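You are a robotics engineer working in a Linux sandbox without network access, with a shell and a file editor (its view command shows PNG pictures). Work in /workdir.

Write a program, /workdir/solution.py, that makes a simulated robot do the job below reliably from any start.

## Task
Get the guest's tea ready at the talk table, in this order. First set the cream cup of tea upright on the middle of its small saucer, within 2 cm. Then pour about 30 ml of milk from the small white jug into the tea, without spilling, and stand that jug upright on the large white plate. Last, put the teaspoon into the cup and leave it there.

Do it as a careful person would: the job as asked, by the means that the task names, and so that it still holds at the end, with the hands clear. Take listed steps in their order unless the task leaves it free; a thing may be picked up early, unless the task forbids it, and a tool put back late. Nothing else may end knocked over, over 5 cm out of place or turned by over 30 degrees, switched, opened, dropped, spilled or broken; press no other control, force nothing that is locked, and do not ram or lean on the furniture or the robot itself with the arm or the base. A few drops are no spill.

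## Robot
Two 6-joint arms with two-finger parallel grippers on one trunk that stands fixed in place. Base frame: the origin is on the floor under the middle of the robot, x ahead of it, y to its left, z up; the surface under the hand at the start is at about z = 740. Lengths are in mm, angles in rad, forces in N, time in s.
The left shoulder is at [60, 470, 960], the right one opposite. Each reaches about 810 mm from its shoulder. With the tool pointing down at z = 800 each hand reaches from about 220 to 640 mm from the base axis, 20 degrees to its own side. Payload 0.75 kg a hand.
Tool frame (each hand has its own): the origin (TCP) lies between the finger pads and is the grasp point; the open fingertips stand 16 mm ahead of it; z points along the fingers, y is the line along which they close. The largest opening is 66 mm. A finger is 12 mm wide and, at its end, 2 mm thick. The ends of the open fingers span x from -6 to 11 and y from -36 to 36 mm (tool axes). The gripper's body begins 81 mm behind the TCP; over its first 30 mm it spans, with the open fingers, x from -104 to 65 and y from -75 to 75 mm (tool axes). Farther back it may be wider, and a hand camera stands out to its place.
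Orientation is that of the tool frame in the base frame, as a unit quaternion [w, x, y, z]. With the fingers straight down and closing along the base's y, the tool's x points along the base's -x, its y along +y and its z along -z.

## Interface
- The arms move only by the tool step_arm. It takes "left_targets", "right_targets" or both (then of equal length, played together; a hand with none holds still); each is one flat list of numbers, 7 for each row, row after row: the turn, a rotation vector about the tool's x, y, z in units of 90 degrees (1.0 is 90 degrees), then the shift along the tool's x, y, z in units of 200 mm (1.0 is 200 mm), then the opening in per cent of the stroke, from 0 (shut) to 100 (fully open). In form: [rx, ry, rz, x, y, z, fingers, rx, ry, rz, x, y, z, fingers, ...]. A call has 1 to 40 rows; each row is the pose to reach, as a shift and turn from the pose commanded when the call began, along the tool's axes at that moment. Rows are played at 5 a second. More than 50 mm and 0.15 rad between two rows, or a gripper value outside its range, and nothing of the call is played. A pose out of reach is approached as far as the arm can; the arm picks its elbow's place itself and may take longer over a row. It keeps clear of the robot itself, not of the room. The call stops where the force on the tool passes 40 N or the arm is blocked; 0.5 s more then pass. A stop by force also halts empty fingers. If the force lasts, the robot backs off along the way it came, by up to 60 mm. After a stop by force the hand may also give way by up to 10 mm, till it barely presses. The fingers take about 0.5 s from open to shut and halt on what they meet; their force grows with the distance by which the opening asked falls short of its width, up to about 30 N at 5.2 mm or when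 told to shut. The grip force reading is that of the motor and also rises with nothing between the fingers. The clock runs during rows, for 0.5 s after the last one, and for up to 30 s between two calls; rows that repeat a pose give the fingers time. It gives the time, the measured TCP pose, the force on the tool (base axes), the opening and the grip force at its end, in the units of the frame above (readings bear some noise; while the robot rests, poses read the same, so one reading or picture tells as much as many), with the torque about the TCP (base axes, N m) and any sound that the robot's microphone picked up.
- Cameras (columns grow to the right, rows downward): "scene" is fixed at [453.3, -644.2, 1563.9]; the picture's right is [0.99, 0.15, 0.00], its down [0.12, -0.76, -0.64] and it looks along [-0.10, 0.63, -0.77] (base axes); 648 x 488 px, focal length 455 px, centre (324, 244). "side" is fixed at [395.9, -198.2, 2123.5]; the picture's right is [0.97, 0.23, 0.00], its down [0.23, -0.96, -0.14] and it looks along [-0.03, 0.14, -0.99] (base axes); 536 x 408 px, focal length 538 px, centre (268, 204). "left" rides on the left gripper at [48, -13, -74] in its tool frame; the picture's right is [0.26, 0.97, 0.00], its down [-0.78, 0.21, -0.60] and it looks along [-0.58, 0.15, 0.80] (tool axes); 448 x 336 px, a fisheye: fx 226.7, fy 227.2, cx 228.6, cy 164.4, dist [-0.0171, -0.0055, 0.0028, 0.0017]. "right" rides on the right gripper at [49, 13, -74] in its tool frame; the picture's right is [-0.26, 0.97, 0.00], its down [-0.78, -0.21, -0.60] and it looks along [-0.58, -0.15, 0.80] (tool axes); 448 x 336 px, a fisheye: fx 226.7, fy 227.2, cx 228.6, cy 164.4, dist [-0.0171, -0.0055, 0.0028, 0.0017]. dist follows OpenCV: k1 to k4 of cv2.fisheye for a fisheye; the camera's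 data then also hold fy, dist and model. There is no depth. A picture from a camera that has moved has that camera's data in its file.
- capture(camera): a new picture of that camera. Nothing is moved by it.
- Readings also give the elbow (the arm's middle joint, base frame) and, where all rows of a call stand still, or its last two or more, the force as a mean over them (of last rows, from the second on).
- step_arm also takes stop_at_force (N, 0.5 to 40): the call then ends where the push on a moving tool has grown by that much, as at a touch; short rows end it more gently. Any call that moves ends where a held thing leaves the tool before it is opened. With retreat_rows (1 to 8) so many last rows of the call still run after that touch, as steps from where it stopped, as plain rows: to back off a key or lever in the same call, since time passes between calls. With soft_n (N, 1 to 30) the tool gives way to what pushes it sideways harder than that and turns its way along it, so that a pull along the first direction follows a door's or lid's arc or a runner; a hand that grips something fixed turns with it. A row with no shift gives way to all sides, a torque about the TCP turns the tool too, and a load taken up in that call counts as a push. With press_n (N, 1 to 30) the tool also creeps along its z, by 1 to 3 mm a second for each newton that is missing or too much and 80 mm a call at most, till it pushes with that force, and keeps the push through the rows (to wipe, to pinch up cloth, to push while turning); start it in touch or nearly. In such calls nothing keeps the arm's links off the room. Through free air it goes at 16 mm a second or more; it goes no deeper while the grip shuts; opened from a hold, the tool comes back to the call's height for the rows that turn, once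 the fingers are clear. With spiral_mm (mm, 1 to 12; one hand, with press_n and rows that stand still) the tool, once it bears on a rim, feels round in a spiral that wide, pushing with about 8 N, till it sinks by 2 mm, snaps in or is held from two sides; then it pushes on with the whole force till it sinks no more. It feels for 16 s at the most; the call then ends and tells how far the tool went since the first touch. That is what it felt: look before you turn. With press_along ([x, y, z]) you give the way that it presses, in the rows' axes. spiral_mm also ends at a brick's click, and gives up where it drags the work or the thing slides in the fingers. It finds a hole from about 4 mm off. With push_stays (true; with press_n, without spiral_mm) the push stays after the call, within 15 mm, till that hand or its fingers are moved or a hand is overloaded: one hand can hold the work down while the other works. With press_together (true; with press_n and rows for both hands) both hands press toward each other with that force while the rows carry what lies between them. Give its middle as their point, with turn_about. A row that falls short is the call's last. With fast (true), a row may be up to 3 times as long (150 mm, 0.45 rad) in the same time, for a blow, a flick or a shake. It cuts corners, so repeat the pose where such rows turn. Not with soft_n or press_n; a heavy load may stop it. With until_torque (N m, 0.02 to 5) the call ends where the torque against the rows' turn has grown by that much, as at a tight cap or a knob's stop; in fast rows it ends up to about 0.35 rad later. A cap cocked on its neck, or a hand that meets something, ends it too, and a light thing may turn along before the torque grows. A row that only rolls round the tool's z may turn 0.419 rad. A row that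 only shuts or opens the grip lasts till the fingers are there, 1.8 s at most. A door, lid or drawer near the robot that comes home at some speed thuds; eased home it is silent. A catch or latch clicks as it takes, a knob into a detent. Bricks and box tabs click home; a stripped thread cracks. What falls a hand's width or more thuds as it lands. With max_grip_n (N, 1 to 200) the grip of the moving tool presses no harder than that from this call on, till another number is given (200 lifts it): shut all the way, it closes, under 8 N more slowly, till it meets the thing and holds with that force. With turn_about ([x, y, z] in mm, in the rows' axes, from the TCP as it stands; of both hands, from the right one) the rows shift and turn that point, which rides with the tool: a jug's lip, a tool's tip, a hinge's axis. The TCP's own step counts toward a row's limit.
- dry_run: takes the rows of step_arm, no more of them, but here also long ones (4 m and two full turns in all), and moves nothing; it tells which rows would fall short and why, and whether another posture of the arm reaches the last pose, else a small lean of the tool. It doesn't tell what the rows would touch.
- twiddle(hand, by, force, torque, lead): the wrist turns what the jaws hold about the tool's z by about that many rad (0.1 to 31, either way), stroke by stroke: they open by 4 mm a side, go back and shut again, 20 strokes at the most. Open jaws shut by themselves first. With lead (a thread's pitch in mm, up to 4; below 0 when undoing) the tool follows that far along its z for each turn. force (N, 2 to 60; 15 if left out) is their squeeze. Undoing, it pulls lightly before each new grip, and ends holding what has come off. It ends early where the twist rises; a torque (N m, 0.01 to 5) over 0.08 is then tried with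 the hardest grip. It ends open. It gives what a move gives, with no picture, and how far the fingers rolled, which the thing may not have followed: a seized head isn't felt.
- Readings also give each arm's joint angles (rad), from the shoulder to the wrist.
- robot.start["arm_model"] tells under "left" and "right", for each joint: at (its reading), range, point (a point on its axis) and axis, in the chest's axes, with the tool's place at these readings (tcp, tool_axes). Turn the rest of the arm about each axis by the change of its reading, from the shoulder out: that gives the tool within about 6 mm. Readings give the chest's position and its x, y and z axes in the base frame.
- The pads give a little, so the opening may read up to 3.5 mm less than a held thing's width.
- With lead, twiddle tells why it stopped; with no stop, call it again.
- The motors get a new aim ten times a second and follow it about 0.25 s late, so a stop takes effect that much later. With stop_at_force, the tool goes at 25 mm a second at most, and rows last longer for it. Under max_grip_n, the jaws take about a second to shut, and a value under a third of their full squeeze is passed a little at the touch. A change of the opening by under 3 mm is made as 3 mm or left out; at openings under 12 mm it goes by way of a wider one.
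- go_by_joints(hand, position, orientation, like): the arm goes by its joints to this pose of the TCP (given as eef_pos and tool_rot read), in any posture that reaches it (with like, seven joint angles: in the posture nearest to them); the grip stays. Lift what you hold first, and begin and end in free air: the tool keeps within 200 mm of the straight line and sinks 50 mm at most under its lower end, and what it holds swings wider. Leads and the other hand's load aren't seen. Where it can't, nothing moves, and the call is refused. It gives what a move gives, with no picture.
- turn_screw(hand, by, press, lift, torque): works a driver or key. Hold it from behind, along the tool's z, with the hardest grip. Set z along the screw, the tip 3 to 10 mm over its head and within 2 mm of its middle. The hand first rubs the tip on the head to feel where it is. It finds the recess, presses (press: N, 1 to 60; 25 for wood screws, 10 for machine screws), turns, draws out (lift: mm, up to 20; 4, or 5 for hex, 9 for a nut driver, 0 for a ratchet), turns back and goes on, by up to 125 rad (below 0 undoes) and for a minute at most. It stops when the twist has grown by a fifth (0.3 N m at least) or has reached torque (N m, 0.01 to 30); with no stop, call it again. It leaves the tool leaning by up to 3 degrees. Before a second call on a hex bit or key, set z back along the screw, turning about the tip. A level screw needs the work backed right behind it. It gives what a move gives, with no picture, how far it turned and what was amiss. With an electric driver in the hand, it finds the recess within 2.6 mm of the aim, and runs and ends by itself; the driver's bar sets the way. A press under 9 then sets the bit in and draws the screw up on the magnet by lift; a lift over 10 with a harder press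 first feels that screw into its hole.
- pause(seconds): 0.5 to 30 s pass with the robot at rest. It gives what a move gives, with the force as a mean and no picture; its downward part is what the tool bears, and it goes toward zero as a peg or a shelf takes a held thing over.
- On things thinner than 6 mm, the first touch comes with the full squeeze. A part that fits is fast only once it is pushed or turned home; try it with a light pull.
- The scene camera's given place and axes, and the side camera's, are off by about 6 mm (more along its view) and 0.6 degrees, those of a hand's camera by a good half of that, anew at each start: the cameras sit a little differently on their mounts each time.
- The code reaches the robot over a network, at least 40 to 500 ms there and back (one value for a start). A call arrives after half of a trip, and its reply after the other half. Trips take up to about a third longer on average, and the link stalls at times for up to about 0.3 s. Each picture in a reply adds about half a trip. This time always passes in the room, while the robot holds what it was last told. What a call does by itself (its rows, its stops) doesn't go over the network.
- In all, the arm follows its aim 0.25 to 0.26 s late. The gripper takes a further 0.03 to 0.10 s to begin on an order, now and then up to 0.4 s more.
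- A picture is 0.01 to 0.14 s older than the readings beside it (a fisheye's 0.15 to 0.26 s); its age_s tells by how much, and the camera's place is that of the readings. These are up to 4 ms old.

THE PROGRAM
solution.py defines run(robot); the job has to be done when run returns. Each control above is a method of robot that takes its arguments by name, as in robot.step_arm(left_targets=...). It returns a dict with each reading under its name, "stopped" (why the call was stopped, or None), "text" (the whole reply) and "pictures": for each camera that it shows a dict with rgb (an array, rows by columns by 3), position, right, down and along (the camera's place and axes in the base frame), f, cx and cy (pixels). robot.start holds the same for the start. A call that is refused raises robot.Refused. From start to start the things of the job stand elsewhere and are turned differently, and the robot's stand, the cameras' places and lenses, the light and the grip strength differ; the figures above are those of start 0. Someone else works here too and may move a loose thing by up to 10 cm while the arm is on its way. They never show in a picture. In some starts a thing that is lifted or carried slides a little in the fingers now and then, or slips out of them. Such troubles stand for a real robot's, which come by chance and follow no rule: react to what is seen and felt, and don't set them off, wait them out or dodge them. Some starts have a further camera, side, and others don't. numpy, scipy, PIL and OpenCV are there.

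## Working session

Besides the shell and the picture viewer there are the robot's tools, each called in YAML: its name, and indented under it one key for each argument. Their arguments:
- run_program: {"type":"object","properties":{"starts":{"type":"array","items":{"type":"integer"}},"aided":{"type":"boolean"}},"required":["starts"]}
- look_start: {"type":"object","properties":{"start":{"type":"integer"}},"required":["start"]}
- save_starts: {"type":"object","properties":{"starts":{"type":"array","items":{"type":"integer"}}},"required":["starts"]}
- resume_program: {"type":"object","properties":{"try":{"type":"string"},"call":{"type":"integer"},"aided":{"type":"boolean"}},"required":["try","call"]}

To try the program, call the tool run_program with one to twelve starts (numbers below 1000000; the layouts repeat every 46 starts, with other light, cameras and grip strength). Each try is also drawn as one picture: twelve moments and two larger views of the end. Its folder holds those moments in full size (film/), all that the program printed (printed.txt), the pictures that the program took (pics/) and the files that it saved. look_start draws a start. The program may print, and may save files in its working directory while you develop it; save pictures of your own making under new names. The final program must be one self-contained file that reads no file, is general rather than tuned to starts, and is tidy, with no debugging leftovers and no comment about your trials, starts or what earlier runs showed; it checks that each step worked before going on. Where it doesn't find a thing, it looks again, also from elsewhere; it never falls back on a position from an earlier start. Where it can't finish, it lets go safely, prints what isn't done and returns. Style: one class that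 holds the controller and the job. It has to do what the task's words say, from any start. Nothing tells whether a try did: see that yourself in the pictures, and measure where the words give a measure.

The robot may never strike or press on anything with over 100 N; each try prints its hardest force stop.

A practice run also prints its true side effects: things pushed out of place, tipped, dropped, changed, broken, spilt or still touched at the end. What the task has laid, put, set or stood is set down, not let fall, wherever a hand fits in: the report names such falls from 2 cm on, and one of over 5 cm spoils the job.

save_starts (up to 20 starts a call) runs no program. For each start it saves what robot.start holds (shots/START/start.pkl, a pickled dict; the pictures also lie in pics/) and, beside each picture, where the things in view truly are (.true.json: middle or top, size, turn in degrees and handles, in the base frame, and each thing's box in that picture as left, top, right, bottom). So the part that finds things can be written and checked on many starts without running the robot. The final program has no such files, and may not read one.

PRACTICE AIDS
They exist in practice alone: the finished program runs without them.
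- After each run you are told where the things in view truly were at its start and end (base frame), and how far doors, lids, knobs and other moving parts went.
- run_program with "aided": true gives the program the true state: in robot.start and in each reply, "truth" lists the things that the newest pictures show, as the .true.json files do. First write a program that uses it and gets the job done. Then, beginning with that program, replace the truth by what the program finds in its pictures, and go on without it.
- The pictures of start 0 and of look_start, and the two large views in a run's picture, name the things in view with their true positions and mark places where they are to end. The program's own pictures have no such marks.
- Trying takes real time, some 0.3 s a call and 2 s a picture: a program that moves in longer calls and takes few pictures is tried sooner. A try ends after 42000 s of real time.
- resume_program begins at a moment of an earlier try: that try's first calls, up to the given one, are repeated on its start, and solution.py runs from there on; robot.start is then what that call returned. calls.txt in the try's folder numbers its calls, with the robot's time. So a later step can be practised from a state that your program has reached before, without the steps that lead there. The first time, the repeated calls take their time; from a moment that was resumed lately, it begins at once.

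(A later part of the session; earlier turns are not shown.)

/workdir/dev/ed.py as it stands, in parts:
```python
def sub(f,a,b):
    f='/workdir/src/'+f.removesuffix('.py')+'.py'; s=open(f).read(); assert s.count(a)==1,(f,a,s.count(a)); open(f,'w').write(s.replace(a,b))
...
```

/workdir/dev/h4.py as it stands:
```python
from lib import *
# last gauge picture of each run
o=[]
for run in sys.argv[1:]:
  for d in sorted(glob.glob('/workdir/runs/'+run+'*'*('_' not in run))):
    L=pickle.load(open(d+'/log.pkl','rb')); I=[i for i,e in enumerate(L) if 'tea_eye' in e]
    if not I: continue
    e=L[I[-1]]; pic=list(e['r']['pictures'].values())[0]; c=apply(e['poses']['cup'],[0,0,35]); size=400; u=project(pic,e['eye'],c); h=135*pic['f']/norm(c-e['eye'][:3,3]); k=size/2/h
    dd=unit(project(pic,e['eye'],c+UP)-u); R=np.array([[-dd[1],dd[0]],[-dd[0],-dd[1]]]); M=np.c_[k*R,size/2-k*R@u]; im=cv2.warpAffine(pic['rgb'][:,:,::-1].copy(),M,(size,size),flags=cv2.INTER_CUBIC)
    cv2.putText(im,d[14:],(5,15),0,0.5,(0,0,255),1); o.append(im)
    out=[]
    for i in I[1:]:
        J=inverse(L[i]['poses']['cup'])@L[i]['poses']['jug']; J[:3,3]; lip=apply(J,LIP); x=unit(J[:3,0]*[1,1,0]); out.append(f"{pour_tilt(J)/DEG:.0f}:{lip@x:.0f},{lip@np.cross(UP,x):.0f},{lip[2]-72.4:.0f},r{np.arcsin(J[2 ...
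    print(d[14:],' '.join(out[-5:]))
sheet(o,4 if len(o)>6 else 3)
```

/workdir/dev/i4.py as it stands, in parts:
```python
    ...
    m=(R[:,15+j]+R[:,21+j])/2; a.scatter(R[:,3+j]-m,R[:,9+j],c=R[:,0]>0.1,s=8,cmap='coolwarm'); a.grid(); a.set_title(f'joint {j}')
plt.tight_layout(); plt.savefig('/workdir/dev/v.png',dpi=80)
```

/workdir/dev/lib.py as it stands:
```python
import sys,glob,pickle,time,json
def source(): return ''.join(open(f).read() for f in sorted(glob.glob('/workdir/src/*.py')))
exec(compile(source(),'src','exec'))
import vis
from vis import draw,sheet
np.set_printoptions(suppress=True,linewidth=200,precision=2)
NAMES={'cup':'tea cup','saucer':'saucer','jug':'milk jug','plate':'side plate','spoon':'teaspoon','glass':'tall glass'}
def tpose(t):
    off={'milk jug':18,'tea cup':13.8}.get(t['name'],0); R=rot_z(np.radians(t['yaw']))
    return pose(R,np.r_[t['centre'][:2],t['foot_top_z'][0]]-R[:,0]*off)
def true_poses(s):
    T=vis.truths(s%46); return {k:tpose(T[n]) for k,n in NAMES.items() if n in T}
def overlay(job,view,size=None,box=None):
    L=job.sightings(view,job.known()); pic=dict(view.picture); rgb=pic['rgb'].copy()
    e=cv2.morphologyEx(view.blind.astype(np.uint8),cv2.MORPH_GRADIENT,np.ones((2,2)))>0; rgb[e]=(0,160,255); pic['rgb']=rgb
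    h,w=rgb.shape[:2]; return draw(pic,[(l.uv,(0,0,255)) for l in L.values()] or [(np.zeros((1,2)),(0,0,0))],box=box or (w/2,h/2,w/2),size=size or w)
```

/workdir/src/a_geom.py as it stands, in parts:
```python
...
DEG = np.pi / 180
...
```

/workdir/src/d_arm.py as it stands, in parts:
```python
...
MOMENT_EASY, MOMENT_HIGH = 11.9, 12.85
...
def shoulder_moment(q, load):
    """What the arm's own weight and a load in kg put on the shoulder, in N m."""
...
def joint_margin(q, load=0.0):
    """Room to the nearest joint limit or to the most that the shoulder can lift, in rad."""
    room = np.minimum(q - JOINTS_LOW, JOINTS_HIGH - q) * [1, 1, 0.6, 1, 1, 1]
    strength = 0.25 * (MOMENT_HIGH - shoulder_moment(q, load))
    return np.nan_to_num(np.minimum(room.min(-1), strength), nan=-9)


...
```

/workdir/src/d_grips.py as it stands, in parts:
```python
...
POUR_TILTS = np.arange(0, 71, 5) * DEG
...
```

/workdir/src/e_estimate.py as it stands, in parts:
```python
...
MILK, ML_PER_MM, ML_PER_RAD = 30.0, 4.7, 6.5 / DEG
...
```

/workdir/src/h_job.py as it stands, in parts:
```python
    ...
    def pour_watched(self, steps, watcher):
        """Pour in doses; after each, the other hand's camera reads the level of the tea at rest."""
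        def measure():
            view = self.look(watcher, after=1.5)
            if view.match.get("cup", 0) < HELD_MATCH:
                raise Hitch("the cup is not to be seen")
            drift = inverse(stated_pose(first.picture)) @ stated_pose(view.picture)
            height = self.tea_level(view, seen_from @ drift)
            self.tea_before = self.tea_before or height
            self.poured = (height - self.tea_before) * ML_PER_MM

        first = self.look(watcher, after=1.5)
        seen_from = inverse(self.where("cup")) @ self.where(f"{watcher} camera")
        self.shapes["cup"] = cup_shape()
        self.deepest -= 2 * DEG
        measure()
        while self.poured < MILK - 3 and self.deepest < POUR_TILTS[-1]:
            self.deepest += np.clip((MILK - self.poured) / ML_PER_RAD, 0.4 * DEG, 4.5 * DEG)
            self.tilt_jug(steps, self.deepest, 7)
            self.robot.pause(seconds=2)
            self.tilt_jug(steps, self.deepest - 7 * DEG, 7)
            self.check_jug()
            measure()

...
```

```bash
cd /workdir && cat src/e_estimate.py; cat dev/harness.py dev/mk.sh
```

```text
# ---------------------------------------------------------------- the controller and the job

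class Hitch(Exception):
    """A step went wrong and may be tried again."""


class Unfinished(Exception):
    """The job cannot go on."""


def spread(turn, shift):
    """Standard deviations of a pose, from degrees and mm."""
    return np.r_[np.broadcast_to(turn, 3) * DEG, np.broadcast_to(shift, 3)]


JOINT_ERROR = np.array([1.5, 0.9, 0.8, 2.6, 1.6, 2.2]) * DEG
JOINT_PLAY = np.array([0.12, 0.12, 0.15, 0.2, 0.2, 0.25]) * DEG
REVERSAL_SCATTER = np.array([0.9, 2.5, 1.5, 0.5, 0.5, 0.3])
BALANCED = np.array([0, 0.75, 0.45, 0, 0, 0])
STANDING = spread([0.05, 0.05, 8], [8, 8, 0.2])
HELD_MATCH, MATCH, FOUND, SURE = 0.28, 0.38, 0.44, 0.65
SHOWN, NEAR, RELAY_RISK = 0.3, 14.0, 30
HANDLED = "cup", "jug"
MILK, ML_PER_MM, ML_PER_RAD = 30.0, 4.7, 6.5 / DEG
WORK_AREA = (200, -440), (800, 330)
LOOKOUTS = np.array([[370, 60, TABLE], [400, -220, TABLE], [540, 120, TABLE], [580, -200, TABLE]])
CLEAR_AREA = (335, -310), (690, 210)
FREE_SPOTS = np.stack(grid(np.arange(340, 581, 40), np.arange(-140, 141, 40), [TABLE]), 1)


class TeaService:
    def __init__(self, robot):
        self.robot, self.reading, self.random = robot, robot.start, np.random.default_rng(0)
        self.shapes = dict(cup=cup_shape(TEA_LEVEL), saucer=dish_shape(64.8, 16.3, 0.35),
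                           jug=jug_shape(), plate=dish_shape(98.0, 19.5, 1.3),
                           spoon=spoon_shape(), glass=glass_shape())
        self.fixed = [name for name in ("scene", "side") if name in robot.start["pictures"]]
        names = [*self.shapes, *(f"{name} camera" for name in [*self.fixed, *HANDS]),
                 *(f"{hand} {part}" for hand in HANDS for part in ("error", "play"))]
        self.slot = {name: slice(6 * i, 6 * i + 6) for i, name in enumerate(names)}
        self.cov = np.zeros((6 * len(names),) * 2)
        self.value, self.parent, self.arms, self.views = {}, {}, {}, {}
        self.tea_before, self.poured, self.deepest = None, 0.0, DRY_TILT + 12 * DEG
        self.setbacks = self.dead_ends = 0
        self.empty = {name: [] for name in self.shapes}
        for name in self.fixed:
            self.assume(f"{name} camera", stated_pose(robot.start["pictures"][name]), spread(0.5, 5))
        for hand in HANDS:
            mount = inverse(self.read_pose(hand)) @ stated_pose(robot.start["pictures"][hand])
            self.assume(f"{hand} camera", mount, spread(0.28, 2.8), hand)
            self.assume(f"{hand} error", np.zeros(6), JOINT_ERROR)
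            self.assume(f"{hand} play", np.zeros(6), JOINT_PLAY)
            self.arms[hand] = Record(command=self.read_pose(hand), way=np.ones(6),
                                     lag=np.zeros((2, 6)), grip=100.0, load=0.0, taken=None)

    # ------------------------------------------------------------ readings and the estimate

    def read_pose(self, hand):
        w, x, y, z = self.reading[f"{hand}_tool_rot"]
        return pose(Rotation.from_quat([x, y, z, w]).as_matrix(), self.reading[f"{hand}_eef_pos"])

    def read_joints(self, hand):
        return np.delete(self.reading[f"{hand}_joint angles"], 2)

    def width(self, hand):
        return self.reading[f"{hand}_grip_width"]

    def joint_error(self, hand):
        return self.value[f"{hand} error"] + self.value[f"{hand} play"]

    def joints(self, hand):
        return self.read_joints(hand) + self.joint_error(hand)

    def known(self):
        return [name for name in self.shapes if name in self.value]

    def held_by(self, hand):
        return [name for name in self.known() if self.parent[name] == hand]

    def holder(self, name):
        return self.parent.get(name)

    def assume(self, name, value, deviation, parent=None):
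        slot = self.slot[name]
        self.value[name], self.parent[name] = value, parent
        self.cov[slot] = self.cov[:, slot] = 0
        self.doubt(name, deviation)

    def doubt(self, name, deviation):
        self.cov[self.slot[name], self.slot[name]] += np.diag(deviation ** 2)

    def doubt_grip(self, name, turn, shift):
        """A held thing may have swung about the pads and slid between them."""
        lever = np.eye(6)
        lever[3:, :3] = np.cross(np.eye(3), self.value[name][:3, 3]).T
        lever = lever * spread([turn, 1.3 * turn, turn], [shift, 0.4 * shift, shift])
        self.cov[self.slot[name], self.slot[name]] += lever @ lever.T

    def belief(self):
        return dict(self.value), dict(self.parent), self.cov.copy()

    def believe(self, belief):
        self.value, self.parent, self.cov = dict(belief[0]), dict(belief[1]), belief[2].copy()

    @contextmanager
    def supposing(self, name, value=None, parent=None):
        """Try out a place for the thing; the estimate is as before afterwards."""
        belief = self.belief()
        if value is not None:
            self.assume(name, value, STANDING, parent)
        try:
            yield
        finally:
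            self.believe(belief)

    def fade_play(self, hand, travel):
        """What is known of the joints' play holds less, the farther each has turned."""
        slot, kept = self.slot[f"{hand} play"], np.exp(-(np.abs(travel) + norm(travel)) / 0.4)
        self.value[f"{hand} play"] = self.value[f"{hand} play"] * kept
        self.cov[slot] *= kept[:, None]
        self.cov[:, slot] *= kept
        self.doubt(f"{hand} play", JOINT_PLAY * np.sqrt(1 - kept ** 2))
        self.doubt(f"{hand} error", 0.03 * JOINT_ERROR * np.sqrt(np.abs(travel)))

    def locate(self, name):
        """Pose of a hand, camera or thing, and its motion about the origin per state error."""
        motion = np.zeros((6, len(self.cov)))
        if name is None:
            return np.eye(4), motion
        if name in HANDS:
            T, axes, points = arm_frames(name, self.joints(name))
            for part in ("error", "play"):
                motion[:, self.slot[f"{name} {part}"]] = np.c_[axes, np.cross(points, axes)].T
            return T, motion
        base, motion = self.locate(self.parent[name])
        T, R = base @ self.value[name], base[:3, :3]
        motion[:, self.slot[name]] = np.block([[R, 0 * R], [np.cross(T[:3, 3], R.T).T, R]])
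        return T, motion

    def where(self, name):
        return self.locate(name)[0]

    def correct(self, prior, change):
        for name, value in prior.items():
            step = change[self.slot[name]]
            self.value[name] = value + step if value.ndim == 1 else nudged(value, step)

    # ------------------------------------------------------------ seeing

    def view_of(self, camera, picture):
        """The picture prepared for matching, blind where the robot is in the way."""
        view = make_view(camera, picture)
        eye, blind = self.where(f"{camera} camera"), np.zeros(view.grey.shape, np.uint8)
        for hand in HANDS:
            parts = [apply(self.where(hand), part) for part in finger_parts(self.width(hand), 6)]
            if hand != camera:
                parts += arm_parts(hand, self.joints(hand))
            for part in parts:
                ahead = part[unit(part - eye[:3, 3]) @ eye[:3, 2] > 0.15]
                if len(ahead) > 2:
                    hull = cv2.convexHull(project(picture, eye, ahead).round().astype(np.int32))
                    cv2.fillConvexPoly(blind, hull, 1)
        view.blind = cv2.dilate(blind, np.ones((9, 9), np.uint8)) > 0
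        if "dist" in picture:
            v, u = np.indices(blind.shape)
            view.blind |= np.hypot(u - picture["cx"], v - picture["cy"]) > 1.03 * picture["f"]
        return view

    def visible_line(self, view, name, place, eye, spacing):
        """The part of a thing's outline that the view can show, and what share that is."""
        line = outline(self.shapes[name], place, view.picture, eye, spacing)
        seen = in_sight(view, line.uv) & (unit(line.points - eye[:3, 3]) @ eye[:3, 2] > 0.2)
        for other in {"cup", "jug", "glass"} & set(self.known()) - {name}:
            frame = inverse(self.where(other))
            seen &= ~behind(self.shapes[other], apply(frame, line.points),
                            apply(frame, eye[:3, 3]), 2)
        return part_of(line, seen), seen.mean() if seen.size else 0.0

    def shown(self, view, name, place):
        return self.visible_line(view, name, place, self.where(f"{view.name} camera"), 3.0)[1]

    def sightings(self, view, names, spacing=3.0):
        """Expected outlines in the view, each with its pixels' motion per state error."""
        eye, eye_motion = self.locate(f"{view.name} camera")
        lines = {}
        for name in names:
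            if name == "fingers":
                place, motion = self.locate(view.name)
                line = outline(finger_shape(self.width(view.name)), place, view.picture, eye)
                line = part_of(line, in_sight(view, line.uv))
            else:
                place, motion = self.locate(name)
                line = self.visible_line(view, name, place, eye, spacing)[0]
            if len(line.uv) * spacing > 24:
                slopes = pixel_slopes(view.picture, eye, line)
                line.motion = (np.concatenate([np.cross(line.points[:, None], slopes), slopes], -1)
                               @ (motion - eye_motion))
                lines[name] = line
        return lines

    def search(self, view, names, prior, root):
        """The state error, in standard deviations, that best lays the outlines on edges."""
        found, scatter = np.zeros(root.shape[1]), None
        for stage in range(9):
            lines = self.sightings(view, names, 5.0).values()
            if not lines:
                break
            uv, normal, polarity, motion = [np.concatenate([vars(line)[key] for line in lines])
                                            for key in ("uv", "normal", "polarity", "motion")]
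            weight = np.concatenate([np.full(len(line.uv), min(0.8, 25 / len(line.uv)))
                                     for line in lines])
            motion = motion @ root
            across = np.einsum("nc,nck->nk", normal, motion) / np.sqrt(len(uv))
            if scatter is None:
                _, size, ways = np.linalg.svd(across, full_matrices=False)
                scatter = 1.2 * ways[size > 0.2]
            blurred = np.linalg.norm(across @ scatter.T)
            if blurred < 0.5:
                break
            reach = min([5, 4, 3, 3, 2, 2, 1, 1, 1][stage], int(0.5 * blurred + 0.8))
            steps = self.random.standard_normal((2500, len(scatter))) @ scatter
            steps[0] = 0
            guesses = uv + (steps @ motion.reshape(-1, len(found)).T).reshape(len(steps), -1, 2)
            score = (edge_support(view, reach, guesses, normal, polarity) @ weight
                     - 0.25 * norm(found + steps) ** 2)
            best = steps[np.argsort(-score)[:40]]
            found = found + best[:5].mean(0)
            scatter = (best - best[:5].mean(0)) * np.sqrt(1.3 / len(best))
            self.correct(prior, root @ found)
        return found

    def fit(self, view, names, search=True):
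        """Update the estimate with these things' outlines; tells how well each one matched."""
        size, ways = np.linalg.eigh(self.cov)
        root = ways[:, size > 1e-12] * np.sqrt(size[size > 1e-12])
        prior = dict(self.value)
        found = self.search(view, names, prior, root) if search else np.zeros(root.shape[1])
        for reach, leniency in ((3.5, 0.65), (3, 0.8), (2.5, 1), (2, 1), (2, 1)):
            information, pull, match = np.eye(len(found)), np.zeros(len(found)), {}
            for name, line in self.sightings(view, names).items():
                offset, clear = nearest_edges(view, line.uv, line.normal, line.polarity, reach)
                weight = clear / (1 + (2 * offset / reach) ** 2) ** 2
                match[name] = weight.sum() / (len(weight) + 6)
                if match[name] > leniency * (HELD_MATCH if self.holder(name) else MATCH):
                    across = np.einsum("nc,nck->nk", line.normal, line.motion) @ root
                    weighted = across.T * weight * min(0.6, 50 / len(weight))
                    information += weighted @ across
                    pull += weighted @ (offset + across @ found)
            found = np.linalg.solve(information, pull)
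            self.correct(prior, root @ found)
        self.cov = root @ np.linalg.solve(information, root.T)
        return match

    def scan(self, view, name, corner, far_corner, step, yaws, z):
        """The spots of a grid, and the edge support of the thing at each yaw and spot."""
        eye, shape = self.where(f"{view.name} camera"), self.shapes[name]
        spots = np.stack(grid(*[np.arange(a, b, step) for a, b in zip(corner, far_corner)], [z]), 1)
        tile = np.clip(0.15 * (eye[2, 3] - z), 25, 100)
        tiles = np.unique(spots // tile, axis=0, return_inverse=True)[1].ravel()
        scores = np.zeros((len(yaws), len(spots)))
        for members in (tiles == i for i in range(tiles.max() + 1)):
            middle = spots[members].mean(0)
            distance = norm(middle - eye[:3, 3])
            if (middle - eye[:3, 3]) @ eye[:3, 2] < 0.35 * distance:
                continue
            reach = int(np.clip(round(0.6 * step * view.picture["f"] / distance), 1, 5))
            lines = [outline(shape, pose(rot_z(yaw), middle), view.picture, eye, 3.0 + reach)
                     for yaw in yaws]
            size = np.mean([len(line.uv) for line in lines]) + 10
            for i, line in enumerate(lines):
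                slopes = pixel_slopes(view.picture, eye, line).reshape(-1, 3)
                moved = ((spots[members] - middle) @ slopes.T).reshape(members.sum(), -1, 2)
                support = edge_support(view, reach, line.uv + moved, line.normal, line.polarity)
                scores[i, members] = support.sum(1) / size
        return spots, scores

    def match_at(self, view, name, place):
        line, share = self.visible_line(view, name, place, self.where(f"{view.name} camera"), 3.0)
        if len(line.uv) < 12 or share < SHOWN:
            return 0.0
        offset, clear = nearest_edges(view, line.uv, line.normal, line.polarity, 2.5)
        return (clear / (1 + (0.6 * offset) ** 2) ** 2).sum() / (len(clear) + 10)

    def candidates(self, view, name, corner, far_corner, z):
        """The likeliest places of the thing in that region, as (match, pose), best first."""
        turns = self.shapes[name].turns
        yaws = np.arange(0, 360, 15 if name == "spoon" else 90 if turns else 360) * DEG
        spots, scores = self.scan(view, name, corner, far_corner, 5, yaws, z)
        for other in set(self.known()) - {name}:
            if self.parent[other] is None and abs(self.where(other)[2, 3] - z) < 3:
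                apart = 0.8 * (max(self.shapes[name].radii) + max(self.shapes[other].radii))
                scores[:, norm(spots - self.where(other)[:3, 3]) < apart] = 0
        found = []
        while len(found) < 4 and scores.max() > 0.05:
            yaw, spot = yaws[scores.max(1).argmax()], spots[scores.max(0).argmax()]
            scores[:, norm(spots - spot) < 30] = 0
            for half, step, swings in ((9, 3, np.arange(0, 360, 10)), (3, 1, np.arange(-8, 9, 2))):
                tried = yaw + (swings if turns else swings[:1]) * DEG
                near, score = self.scan(view, name, spot[:2] - half, spot[:2] + half + 1, step, tried, z)
                yaw, spot = tried[score.max(1).argmax()], near[score.max(0).argmax()]
            place = pose(rot_z(yaw), spot)
            found.append((self.match_at(view, name, place), place))
        return sorted(found, key=lambda item: -item[0])

    def track_held(self, name, views):
        """Follow a held thing that has sagged or slid in the fingers."""
        def trial(turn):
            with self.supposing(name):
                self.doubt_grip(name, turn, 0.4 * turn)
                return sum(self.fit(view, [name]).get(name, 0) for view in views), self.value[name]

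        self.doubt_grip(name, 1, 0.5)
        match, grip = max(map(trial, (5, 10, 10, 15, 15, 20)), key=lambda result: result[0])
        if match > max(trial(0)[0] + 0.04 * len(views), HELD_MATCH):
            self.assume(name, grip, spread(1.5, 1.5), self.holder(name))

    def look(self, camera, after=0.5):
        """Update the estimate with a picture, unless nothing has moved since that camera's last."""
        if camera not in self.views:
            self.reading = self.robot.pause(seconds=after)
            view = self.view_of(camera, self.robot.capture(camera=camera)["pictures"][camera])
            for name in self.held_by(camera):
                self.track_held(name, [view])
            view.match = self.fit(view, self.known())
            self.views[camera] = view
        return self.views[camera]


import pickle, time, traceback
np.set_printoptions(suppress=True,linewidth=200,precision=1)
NAMES={'cup':'tea cup','saucer':'saucer','jug':'milk jug','plate':'side plate','spoon':'teaspoon','glass':'tall glass'}
LOGF=open('trace.txt','w')
class Tap:
    def __init__(s,robot): s.robot=robot; s.start=robot.start; s.Refused=robot.Refused; s.log=[dict(call='start',args={},r=robot.start)]; s.truth={}; s.note(robot.start)
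    def note(s,r):
        for t in r.get('truth') or []: s.truth[t['name']]=t
    def say(s,*a): print(len(s.log)-1,*a,file=LOGF,flush=True)
    def __getattr__(s,n):
        def call(**kw):
            r=getattr(s.robot,n)(**kw); s.log.append(dict(call=n,args=kw,r=r)); s.note(r)
            if r.get('stopped'): s.say('STOP',r['stopped'])
            if 'out of reach' in r.get('text',''): s.say('REACH')
            for l in r.get('text','').split('\n'):
                if 'sound' in l or 'heard' in l: s.say('SOUND',l[:120])
            return r
        return call
    def save(s): pickle.dump(s.log,open('log.pkl','wb'))
def keep(job,view,tag=''):
    L=job.sightings(view,job.known()); job.robot.log[-1].update(tag=tag,lines={k:l.uv for k,l in L.items()},eye=job.where(view.name+' camera'),poses={k:job.where(k) for k in job.known()+list(HANDS)})
class Dev(TeaService):
    focus='cup'
    def say(s,*a): s.robot.say(*a)
    def tr(s,k):
        t=s.robot.truth.get(NAMES[k])
        if k not in s.value: return ''
        T=s.where(k); c=apply(T,{'cup':[13.8,0,36.5],'jug':[18,0,50],'spoon':[0,0,7]}.get(k,[0,0,10]))
        return f"{k} {c} y{heading(T[:3,0])/DEG:.0f} t{tilt_of(T)/DEG:.1f}"+(f" | d{c-t['centre']} y{t['yaw']:.0f} t{t['tilt']}" if t else '')
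    def look(s,cam,after=0.5):
        if cam in s.views: return s.views[cam]
        b=s.belief(); tag=sys._getframe(1).f_code.co_name
        if tag=='<listcomp>' or tag=='<genexpr>': tag=sys._getframe(2).f_code.co_name
        v=super().look(cam,after); keep(s,v,tag); s.robot.log[-1].update(belief=b,match=dict(v.match))
        s.say(cam,tag,' '.join(f'{k[:3]}{x*100:.0f}' for k,x in v.match.items()),'|',s.tr(s.focus),f'w{s.width(cam)}' if cam in HANDS else ''); return v
    def find_in(s,views,k,*a):
        r=super().find_in(views,k,*a)
        if r: s.say('FOUND',[v.name for v in views],[round(float(v.match[k]),2) for v in views],s.tr(k))
        return r
    def forget(s,k): s.say('FORGET',s.tr(k)); super().forget(k)
    def vantage(s,*a): r=super().vantage(*a); s.say('VANTAGE',a,r); return r
    def relay(s,k,g): s.say('RELAY',k); return super().relay(k,g)
    def carry(s,k,w): s.say('CARRY',k,w.steps[0,:3,3],f'risk{w.risk:.0f}'); return super().carry(k,w)
    def pick(s,k,p):
        s.focus=k; z=p.grasp[:3,2]; s.say('PICK',k,p.hand,f"sector{heading(apply(p.grasp,PAD))/DEG:.0f} az{heading(z)/DEG:.0f} pitch{np.arcsin(-z[2])/DEG:.0f} xz{p.grasp[2,0]:.1f} risk{p.risk:.0f}"); return super().pick(k,p)
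    def tea_level(s,v,eye):
        s.robot.log[-1]['tea_eye']=eye; r=super().tea_level(v,eye); s.say(f"TEA {r:.2f} ml{(r-(s.tea_before or r))*ML_PER_MM:.1f} tilt{pour_tilt(s.where('jug'))/DEG:.1f} far{norm(eye[:3,3]-80*UP):.0f} el{np.arcsin(unit(eye[:3,3]-80*UP)[2])/DEG:.0f} t{s.reading['time_s']}"); return r
    def attempt(s,step):
        def f():
            try: return step()
            except Hitch as e: s.say('HITCH',e); print('HITCH',len(s.robot.log),e); raise
        return super().attempt(f)
import sys
def restore(tap,run,call):
    L=pickle.load(open(f'/workdir/runs/{run}/log.pkl','rb')); tap.start=L[0]['r']; j=Dev(tap)
    for i,e in enumerate(L[:call+1]):
        if 'left_eef_pos' in e['r']: j.reading=e['r']
        for h in HANDS:
            rows=e['args'].get(h+'_targets')
            if rows:
                r=np.array(rows[-7:]); a=j.arms[h]; a.grip=r[6]; a.command=j.read_pose(h) if e['r']['stopped'] else a.command@pose(rot(r[:3]*90*DEG),r[3:6]*200)
        if 'belief' in e: j.believe(e['belief'])
    for h in HANDS: j.arms[h].load=sum(GRASPS[n].mass for n in j.held_by(h))
    j.old=L; return j
def run(robot):
    tap=Tap(robot); j=restore(tap,*RESUME) if 'RESUME' in globals() else Dev(tap); t=time.time()
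    try: globals().get('experiment',Dev.run)(j); print(f'poured {j.poured:.1f} real {time.time()-t:.0f}s cpu {time.process_time():.0f}s')
    except Exception: print(traceback.format_exc()[-700:])
    finally: tap.save()
#!/bin/bash
cd /workdir; cat src/*.py dev/harness.py "$@" > solution.py; python3 -m py_compile solution.py && echo built
```

```bash
cd /workdir && cat src/b_vision.py src/c_shapes.py
```

```text
# ---------------------------------------------------------------- pictures

def stated_pose(picture):
    u, _, v = np.linalg.svd(np.c_[picture["right"], picture["down"], picture["along"]])
    return pose(u @ v, picture["position"])


def project(picture, camera, points):
    c = (points - camera[:3, 3]) @ camera[:3, :3]
    if "dist" in picture:
        r = np.hypot(c[..., 0], c[..., 1]) + 1e-9
        angle = np.minimum(np.arctan2(r, c[..., 2]), 1.5)
        scale = angle * np.polyval([*picture["dist"][::-1], 1], angle ** 2) / r
    else:
        scale = 1 / np.maximum(c[..., 2], 1.0)
    return np.stack([picture["cx"] + picture["f"] * scale * c[..., 0],
                     picture["cy"] + picture.get("fy", picture["f"]) * scale * c[..., 1]], -1)


def sample(image, uv):
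    uv = uv.astype(np.float32)
    return cv2.remap(image, uv[..., 0], uv[..., 1], cv2.INTER_LINEAR,
                     borderMode=cv2.BORDER_REPLICATE)


def blur(image, sigma):
    return cv2.GaussianBlur(image, (0, 0), sigma)


def gradient(image):
    return np.dstack([cv2.Sobel(image, cv2.CV_32F, 1, 0), cv2.Sobel(image, cv2.CV_32F, 0, 1)]) / 8


def make_view(name, picture):
    """A picture with its edge maps: 16 directions of falling brightness, 8 of any change."""
    rgb = picture["rgb"].astype(np.float32)
    grey = rgb.mean(2)
    tint = rgb[..., 2] - rgb[..., :2].mean(2)
    lit = (grey > 110) & (grey < 250)
    channels, floors = [], []
    for plane, sigma in ((grey, 0.7), (tint, 1.0)):
        fine = gradient(blur(plane, sigma))
        size = norm(fine)
        floor = max(2.2 * np.median(size[lit]), 1.5) if lit.any() else 2.0
        sharp = np.maximum(size - 0.8 * norm(gradient(blur(plane, 2.5))), 0)
        sharp *= (size / (cv2.dilate(size, np.ones((3, 3))) + 1e-3)) ** 2
        strength = sharp ** 2 / (sharp ** 2 + floor ** 2)
        falls = [-(fine @ level(k * np.pi / 8)[:2].astype(np.float32)) / (size + 1e-3)
                 for k in range(16)]
        channels.append(np.array([strength * np.maximum(f, 0) ** 6 for f in falls]))
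        floors.append(floor)
    either = np.maximum(*channels)
    either = np.maximum(either[:8], either[8:])
    maps = np.concatenate([np.maximum(channels[0], 0.3 * np.concatenate([either] * 2)), either])
    planes = np.dstack([blur(grey, 0.6) / floors[0], blur(tint, 0.9) / floors[1]])
    return Record(name=name, picture=picture, rgb=rgb, grey=grey, planes=planes, maps=maps,
                  spread={}, blind=np.zeros(grey.shape, bool), match={})


def edge_maps(view, reach):
    """The edge maps widened by reach pixels, less the clutter around."""
    if reach not in view.spread:
        disc = cv2.getStructuringElement(cv2.MORPH_ELLIPSE, (2 * reach + 1,) * 2)
        maps = [blur(cv2.dilate(m * ~view.blind, disc), 0.6 + 0.6 * reach) for m in view.maps]
        width = 4 * reach + 13
        maps = np.array([m - 0.8 * cv2.blur(m, (width, width)) for m in maps])
        maps[:, view.blind] = 0
        maps[:, [0, -1]] = maps[:, :, [0, -1]] = 0
        view.spread[reach] = (120 * maps).round().astype(np.int8)
    return view.spread[reach]


def edge_support(view, reach, uv, normal, polarity):
    """How well each point lies on an edge of its direction; uv may stack many guesses."""
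    maps = edge_maps(view, reach)
    turn = np.round(np.arctan2(normal[..., 1], normal[..., 0]) * 8 / np.pi).astype(int)
    channel = np.where(polarity == 0, 16 + turn % 8, (turn + 8 * (polarity > 0)) % 16)
    u = np.clip(uv[..., 0] + 0.5, 0, maps.shape[2] - 1).astype(np.int16)
    v = np.clip(uv[..., 1] + 0.5, 0, maps.shape[1] - 1).astype(np.int16)
    return maps[channel, v, u] / np.float32(120)


def in_sight(view, uv):
    rows, columns = view.blind.shape
    u = np.clip(uv[..., 0] + 0.5, 0, columns - 1).astype(int)
    v = np.clip(uv[..., 1] + 0.5, 0, rows - 1).astype(int)
    return (u > 2) & (u < columns - 3) & (v > 2) & (v < rows - 3) & ~view.blind[v, u]


def nearest_edges(view, uv, normal, polarity, reach):
    """Offset along each normal to the most likely edge, and how clear that edge is."""
    steps = np.arange(-reach - 1.5, reach + 1.51, 0.5)
    line = uv[:, None] + steps[:, None] * normal[:, None]
    along = (normal[:, ::-1] * [1, -1])[:, None]
    profile = sum(sample(view.planes, line + k * along) for k in (-1.5, 0, 1.5)) / 3
    slope = profile[:, 2:] - profile[:, :-2]
    size = np.hypot(slope[..., 0], 0.7 * slope[..., 1])
    before, here, after = size[:, :-2], size[:, 1:-1], size[:, 2:]
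    offset = steps[2:-2] - 0.25 * (after - before) / np.minimum(after + before - 2 * here, -1e-6)
    clear = here ** 2 / (here ** 2 + 1.2) * ((here >= after) & (here > before))
    clear *= np.where(slope[:, 1:-1, 0] * polarity[:, None] < 0, 0.25, 1.0)
    best = np.argmax(clear * np.minimum(here, 8) ** 0.3 * np.exp(-1.4 * (offset / reach) ** 2), 1)
    rows = np.arange(len(uv))
    return np.clip(offset[rows, best], -reach, reach), clear[rows, best]


# ---------------------------------------------------------------- outlines
# An outline is a table of short tube pieces: centre, tangent, radius, slope of the radius,
# the side that is seen, and whether the picture turns darker (-1) or lighter (1) beyond it.

def band(centres, radius=0.0, sides=(1, -1), polarity=(0, 0), slope=0.0):
    centres = np.asarray(centres, float)
    tangents = unit(np.gradient(centres, axis=0))
    ones = np.ones(len(centres))
    return np.vstack([np.c_[centres, tangents, radius * ones, slope * ones, side * ones, dark * ones]
                      for side, dark in zip(sides, polarity)])


def circle(radius, z, count=200):
    a = np.linspace(0, 2 * np.pi, count, endpoint=False)
    return np.c_[radius * np.cos(a), radius * np.sin(a), z + 0 * a]


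def turned_wall(heights, radii, low, high):
    profile = PchipInterpolator(heights, radii)
    z = np.linspace(low, high, 240)
    return band(np.c_[0 * z, 0 * z, z], profile(z), slope=profile(z, 1))


def loop(xs, zs, count=90):
    xz = CubicSpline(range(len(xs)), np.c_[xs, zs])(np.linspace(0, len(xs) - 1, count))
    return np.insert(xz, 1, 0, axis=1)


def silhouette(pieces, eye):
    """Where the sight lines from eye graze the pieces: points, normals, and which exist."""
    centre, tangent = pieces[:, :3], pieces[:, 3:6]
    radius, slope, side = pieces[:, 6:7], pieces[:, 7:8], pieces[:, 8:9]
    height = ((eye - centre) * tangent).sum(1, keepdims=True)
    across = eye - centre - height * tangent
    cosine = (radius + slope * height) / (norm(across)[:, None] + 1e-9)
    exists = np.abs(cosine[:, 0]) < 0.995
    cosine = np.clip(cosine, -1, 1)
    out = cosine * unit(across) + side * np.sqrt(1 - cosine ** 2) * np.cross(tangent, unit(across))
    return centre + radius * out, unit(out - slope * tangent), exists


def behind(shape, points, eye, slack):
    """Which points the shape's round body hides from eye, all in the shape's frame."""
    ray, half = unit(eye - points), shape.heights[-1] / 2
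    size = np.hypot(half, max(shape.radii))
    first = np.clip(((half * UP - points) * ray).sum(1) - size, 2, norm(eye - points))
    p = points[:, None] + (first[:, None] + np.arange(0, 2 * size, 4))[..., None] * ray[:, None]
    wall = np.interp(p[..., 2], shape.heights, shape.radii, left=-99, right=-99)
    return (np.hypot(p[..., 0], p[..., 1]) < wall + slack).any(1)


def outline(shape, place, picture, camera, spacing=3.0):
    """The shape's visible outline at place, thinned to about spacing pixels."""
    eye = apply(inverse(place), camera[:3, 3])
    points, normals, exists = silhouette(shape.pieces, eye)
    uv = project(picture, camera, apply(place, points))
    run = np.cumsum(np.minimum(norm(np.diff(uv, axis=0)), spacing)) // spacing
    index = 1 + np.flatnonzero((np.diff(run, prepend=0) > 0) & exists[1:])
    if shape.shows:
        index = index[shape.shows(shape, points[index], normals[index], shape.pieces[index], eye)]
    world = apply(place, points[index])
    normal = unit(project(picture, camera, world + 0.2 * normals[index] @ place[:3, :3].T) - uv[index])
    return Record(points=world, uv=uv[index], normal=normal, polarity=shape.pieces[index, 9])


def part_of(line, keep):
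    return Record(**{key: value[keep] for key, value in vars(line).items()})


def pixel_slopes(picture, camera, line):
    """How each outline point's pixel moves with the point: n x 2 x 3."""
    return np.stack([project(picture, camera, line.points + 0.01 * axis) - line.uv
                     for axis in np.eye(3)], -1) / 0.01


# ---------------------------------------------------------------- the things
# Each stands on z = 0 about its z axis. Handles point along x; the spoon's bowl does too.

def thing(heights, radii, pieces, shows=None, knobs=(), turns=False):
    return Record(heights=heights, radii=radii, pieces=np.vstack(pieces), shows=shows,
                  knobs=np.reshape(knobs, (-1, 4)), turns=turns)


def knobs_along(centres, radius):
    return np.c_[centres, np.full(len(centres), radius)]


def through_mouth(points, eye, slack):
    """Which points inside the cup the eye sees over its rim."""
    at_rim = points + (CUP_RIM[1] - points[:, 2:]) / (eye[2] - points[:, 2:]) * (eye - points)
    return (norm(at_rim[:, :2]) < CUP_RIM[0] - slack) & (eye[2] > CUP_RIM[1])


def cup_shape(tea_level=None):
    def shows(shape, points, normals, pieces, eye):
        foot_top = (pieces[:, 2] < 15) & (pieces[:, 9] < 0) & (normals[:, 2] > -0.1)
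        return np.where(pieces[:, 9] > 0, through_mouth(points, eye, 3),
                        ~behind(shape, points, eye, -1) & ~foot_top)

    heights, radii = [0, 5, 13, 22, 36, 54, 71], [29, 33, 41.0, 42.3, 42.1, 42.7, 44.3]
    handle = loop([40.1, 52.7, 64, 67.3, 58.1, 40.2], [16.4, 23.6, 34.6, 53.2, 64.4, 61])[9:-9]
    pieces = [turned_wall(heights[2:], radii[2:], 15, 69), band(handle, 4.0),
              band(circle(*CUP_RIM), 1.6, polarity=(0, -1)),
              band(circle(31.7, 13.4), 9.1, (1,), (-1,))]
    if tea_level:
        pieces.append(band(circle(TEA_RADIUS, tea_level), 0, (1,), (1,)))
    return thing(heights, radii, pieces, shows, knobs_along(handle[::8], 6), turns=True)


def jug_shape():
    def shows(shape, points, normals, pieces, eye):
        under_spout = (pieces[:, 6] > 15) & (points[:, 2] > 76) & (points[:, 0] < -18)
        return ~behind(shape, points, eye, -1) & ~under_spout

    heights = [0, 8, 20, 32, 44, 56, 68, 80, 90, 98]
    radii = [27.2, 30.5, 34.1, 37.0, 36.3, 33.6, 31.3, 29.0, 29.6, 30.5]
    around = np.linspace(-np.pi, np.pi, 200, endpoint=False)
    rim = circle(29.5 + 7.5 * np.exp(-np.abs(around / 0.35) ** 1.8), 99.8)
    handle = loop([33.2, 55.8, 70.3, 64.5, 48.5, 27.7], [33.4, 37.5, 62, 80.1, 87.5, 82.1])[6:-9]
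    pieces = [turned_wall(heights, radii, 4, 95), band(rim, 1.2, polarity=(0, -1)),
              band(handle, 5.2)]
    knobs = np.vstack([knobs_along(handle[::6], 6), [-30, 0, 96, 8]])
    return thing(heights, radii, pieces, shows, knobs, turns=True)


def dish_shape(radius, height, lip):
    return thing([0, height + 2], [0.6 * radius, radius + lip],
                 [band(circle(radius, height, 320), lip, (1,), (-1,))])


def glass_shape():
    heights, radii = [0, 150], [33, 37.5]
    return thing(heights, radii, [turned_wall(heights, radii, 5, 145),
                                  band(circle(36.3, 149), 1.0, polarity=(1, 1))])


def spoon_shape():
    a = np.linspace(-155, 155, 70) * DEG
    bowl = np.c_[47.1 + 21.3 * np.cos(a), 12.9 * np.sin(a) * (1 - 0.11 * np.cos(a)), 9.6 + 0 * a]
    x = np.linspace(-65, 17, 50)
    width, z = PchipInterpolator([-66, -50, -25, 0, 18], [
        [3.5, 2.2], [3.4, 1.6], [2.35, 6.3], [1.2, 11.0], [0.9, 13.5]])(x).T
    a = np.linspace(105, 255, 9) * DEG
    end = np.c_[4 * np.cos(a) - 64, 3.5 * np.sin(a), 2.2 + 0 * a]
    edges = bowl, np.c_[x, width, z][::-1], end, np.c_[x, -width, z]
    knobs = np.vstack([knobs_along(np.c_[x, 0 * x, z][::7], 5), [38, 0, 5, 12], [56, 0, 5, 12]])
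    return thing([0, 1], [0, 0], [band(edge, 0.8, (1,), (1,)) for edge in edges],
                 knobs=knobs, turns=True)


def skin(shape):
    """Points that cover the thing's outside."""
    rings = [circle(radius, z, 14) for z, radius in zip(shape.heights, shape.radii) if radius]
    corners = np.vstack([np.eye(3), -np.eye(3)])
    return np.vstack(rings + [knob[:3] + knob[3] * corners for knob in shape.knobs])


def gap_to(shape, place, points):
    """Distance of each point from the thing, taken as solid."""
    local = apply(inverse(place), points)
    z = local[..., 2]
    side = norm(local[..., :2]) - np.interp(z, shape.heights, shape.radii)
    end = np.maximum(z - shape.heights[-1], -z)
    gap = np.hypot(np.maximum(side, 0), np.maximum(end, 0)) + np.minimum(np.maximum(side, end), 0)
    near = gap < 90
    for *centre, radius in shape.knobs:
        gap[near] = np.minimum(gap[near], norm(local[near] - centre) - radius)
    return gap


CUP_RIM = 42.6, 72.4
TEA_RADIUS = 39.7
TEA_LEVEL = 44.0
LIP = np.array([-38.0, 0.0, 100.0])
SPOON_TIP = np.array([68.4, 0.0, 8.0])
```

```bash
cd /workdir && export OMP_NUM_THREADS=1 && cat dev/ed.py && cat > /tmp/e.py <<'EOF'
import sys; sys.path.insert(0,'/workdir/dev')
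from ed import *
sub('src/d_arm.py','''    strength = 0.25 * (MOMENT_HIGH - shoulder_moment(q, load))
''','''    strength = np.minimum(0.25 * (MOMENT_HIGH - shoulder_moment(q, load)),
                          3 * (q[..., 2] - 0.64 - 0.38 * load))
''')
sub('src/h_job.py','''        while self.poured < MILK - 3 and self.deepest < POUR_TILTS[-1]:
            self.deepest += np.clip((MILK - self.poured) / ML_PER_RAD, 0.4 * DEG, 4.5 * DEG)
''','''        while self.poured < MILK - 3 and self.deepest < POUR_TILTS[-1]:
            self.deepest += np.clip((MILK - 1.5 - self.poured) / ML_PER_RAD, 0.4 * DEG, 4.5 * DEG)
''')
EOF
python3 /tmp/e.py; grep -h TEA runs/026_start*/trace.txt | head -60; python3 dev/h4.py 026
```

```text
def sub(f,a,b):
    f='/workdir/src/'+f.removesuffix('.py')+'.py'; s=open(f).read(); assert s.count(a)==1,(f,a,s.count(a)); open(f,'w').write(s.replace(a,b))
def between(f,a,b,new):
    f='/workdir/src/'+f.removesuffix('.py')+'.py'; s=open(f).read(); assert s.count(a)==1,(f,a,s.count(a)); i=s.index(a); j=s.index(b,i+1) if b else len(s); open(f,'w').write(s[:i]+new+s[j:])
111 TEA 44.23 ml0.0 tilt33.7 far247 el30 t320.1
121 TEA 44.43 ml0.9 tilt41.5 far245 el30 t347.1
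130 TEA 46.50 ml10.7 tilt46.6 far244 el29 t368.5
139 TEA 49.23 ml23.5 tilt49.0 far243 el29 t388.4
148 TEA 50.44 ml29.2 tilt50.6 far243 el29 t407.3
245 TEA 49.96 ml26.9 tilt27.5 far250 el26 t657.0
257 TEA 49.57 ml25.1 tilt47.9 far246 el25 t690.5
266 TEA 49.67 ml25.5 tilt49.8 far245 el24 t710.8
275 TEA 49.86 ml26.4 tilt48.9 far244 el24 t730.5
284 TEA 50.89 ml31.3 tilt50.5 far244 el24 t751.3
92 TEA 44.26 ml0.0 tilt26.3 far242 el33 t243.7
101 TEA 44.29 ml0.1 tilt41.2 far240 el33 t266.2
110 TEA 43.91 ml-1.6 tilt45.7 far240 el32 t285.3
119 TEA 44.13 ml-0.6 tilt50.0 far239 el32 t304.8
128 TEA 47.80 ml16.6 tilt52.5 far238 el32 t324.1
137 TEA 52.12 ml37.0 tilt57.5 far238 el32 t342.9
122 TEA 44.29 ml0.0 tilt26.6 far248 el25 t295.7
114 TEA 44.63 ml0.0 tilt33.8 far202 el45 t287.7
125 TEA 44.87 ml1.1 tilt41.8 far200 el45 t313.8
134 TEA 44.81 ml0.8 tilt46.3 far199 el44 t334.7
143 TEA 45.86 ml5.8 tilt51.0 far198 el44 t354.9
152 TEA 50.32 ml26.7 tilt54.8 far197 el44 t373.8
161 TEA 51.66 ml33.0 tilt54.8 far197 el44 t391.7
197 TEA 44.27 ml0.0 tilt34.1 far205 el33 t570.6
207 TEA 44.65 ml1.8 tilt43.7 far202 el32 t603.5
216 TEA 44.64 ml1.8 tilt45.6 far201 el32 t629.7
226 TEA 44.71 ml2.1 tilt50.4 far200 el32 t657.7
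235 TEA 48.67 ml20.7 tilt55.0 far200 el32 t682.0
244 TEA 50.74 ml30.4 tilt56.3 far200 el31 t704.4Traceback (most recent call last):
  File "/tmp/e.py", line 3, in <module>
    sub('src/d_arm.py','''    strength = 0.25 * (MOMENT_HIGH - shoulder_moment(q, load))
    ~~~^^^^^^^^^^^^^^^^^^^^^^^^^^^^^^^^^^^^^^^^^^^^^^^^^^^^^^^^^^^^^^^^^^^^^^^^^^^^^^^^^
    ''','''    strength = np.minimum(0.25 * (MOMENT_HIGH - shoulder_moment(q, load)),
    ^^^^^^^^^^^^^^^^^^^^^^^^^^^^^^^^^^^^^^^^^^^^^^^^^^^^^^^^^^^^^^^^^^^^^^^^^^^^^^^^^
                              3 * (q[..., 2] - 0.64 - 0.38 * load))
                              ^^^^^^^^^^^^^^^^^^^^^^^^^^^^^^^^^^^^^
    ''')
    ^^^^
  File "/workdir/dev/ed.py", line 2, in sub
    f='/workdir/src/'+f.removesuffix('.py')+'.py'; s=open(f).read(); assert s.count(a)==1,(f,a,s.count(a)); open(f,'w').write(s.replace(a,b))
                                                     ~~~~^^^
FileNotFoundError: [Errno 2] No such file or directory: '/workdir/src/src/d_arm.py'
Traceback (most recent call last):
  File "/workdir/dev/h4.py", line 6, in <module>
    L=pickle.load(open(d+'/log.pkl','rb')); I=[i for i,e in enumerate(L) if 'tea_eye' in e]
                  ~~~~^^^^^^^^^^^^^^^^^^^
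FileNotFoundError: [Errno 2] No such file or directory: '/workdir/runs/026_start10/log.pkl'
```

```bash
cd /workdir && export OMP_NUM_THREADS=1 && sed -i "s#'src/d_arm.py'#'d_arm'#; s#'src/h_job.py'#'h_job'#" /tmp/e.py && python3 /tmp/e.py; cat dev/h4.py; cat dev/dry2.sh; (dev/dry2.sh "[0]" 150 > /tmp/dry.txt 2>&1 &) ; ls runs | grep 026
```

```text
from lib import *
# last gauge picture of each run
o=[]
for run in sys.argv[1:]:
  for d in sorted(glob.glob('/workdir/runs/'+run+'*'*('_' not in run))):
    L=pickle.load(open(d+'/log.pkl','rb')); I=[i for i,e in enumerate(L) if 'tea_eye' in e]
    if not I: continue
    e=L[I[-1]]; pic=list(e['r']['pictures'].values())[0]; c=apply(e['poses']['cup'],[0,0,35]); size=400; u=project(pic,e['eye'],c); h=135*pic['f']/norm(c-e['eye'][:3,3]); k=size/2/h
    dd=unit(project(pic,e['eye'],c+UP)-u); R=np.array([[-dd[1],dd[0]],[-dd[0],-dd[1]]]); M=np.c_[k*R,size/2-k*R@u]; im=cv2.warpAffine(pic['rgb'][:,:,::-1].copy(),M,(size,size),flags=cv2.INTER_CUBIC)
    cv2.putText(im,d[14:],(5,15),0,0.5,(0,0,255),1); o.append(im)
    out=[]
    for i in I[1:]:
        J=inverse(L[i]['poses']['cup'])@L[i]['poses']['jug']; J[:3,3]; lip=apply(J,LIP); x=unit(J[:3,0]*[1,1,0]); out.append(f"{pour_tilt(J)/DEG:.0f}:{lip@x:.0f},{lip@np.cross(UP,x):.0f},{lip[2]-72.4:.0f},r{np.arcsin(J[2,1])/DEG:.0f}")
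    print(d[14:],' '.join(out[-5:]))
sheet(o,4 if len(o)>6 else 3)
#!/bin/bash
cd /workdir/dev; export OMP_NUM_THREADS=1
python3 dry.py "range(0,36,2)" "${1:-[0]}" > /tmp/d0.txt 2>&1 & python3 dry.py "range(1,36,2)" "${1:-[0]}" > /tmp/d1.txt 2>&1; wait
grep -A30 Traceback /tmp/d?.txt | tail -4 | cut -c1-150; cat /tmp/d0.txt /tmp/d1.txt | grep -E '^[0-9]' | sort -n | cut -c1-${2:-190}
026_start10
026_start11
026_start13
026_start14
026_start2
026_start26
026_start3
026_start5
026_start6
026_start8
```

```bash
cd /workdir && export OMP_NUM_THREADS=1 && python3 dev/h4.py 026_start3 026_start8 026_start11 026_start14
```

```text
026_start3 42:14,-1,40,r0 46:11,-3,35,r0 51:11,-4,30,r-0 55:11,-4,28,r0 55:12,-3,30,r-1
026_start8 43:15,1,36,r1 45:11,-1,34,r0 50:13,3,32,r3 55:13,2,30,r1 56:12,2,28,r1
026_start11 27:20,3,49,r0 48:9,4,31,r0 50:12,1,31,r0 49:13,-2,36,r1 50:11,0,32,r0
026_start14 41:13,0,38,r2 46:13,1,40,r1 50:14,-1,32,r-0 52:11,-1,29,r-1 57:13,-1,26,r0
```

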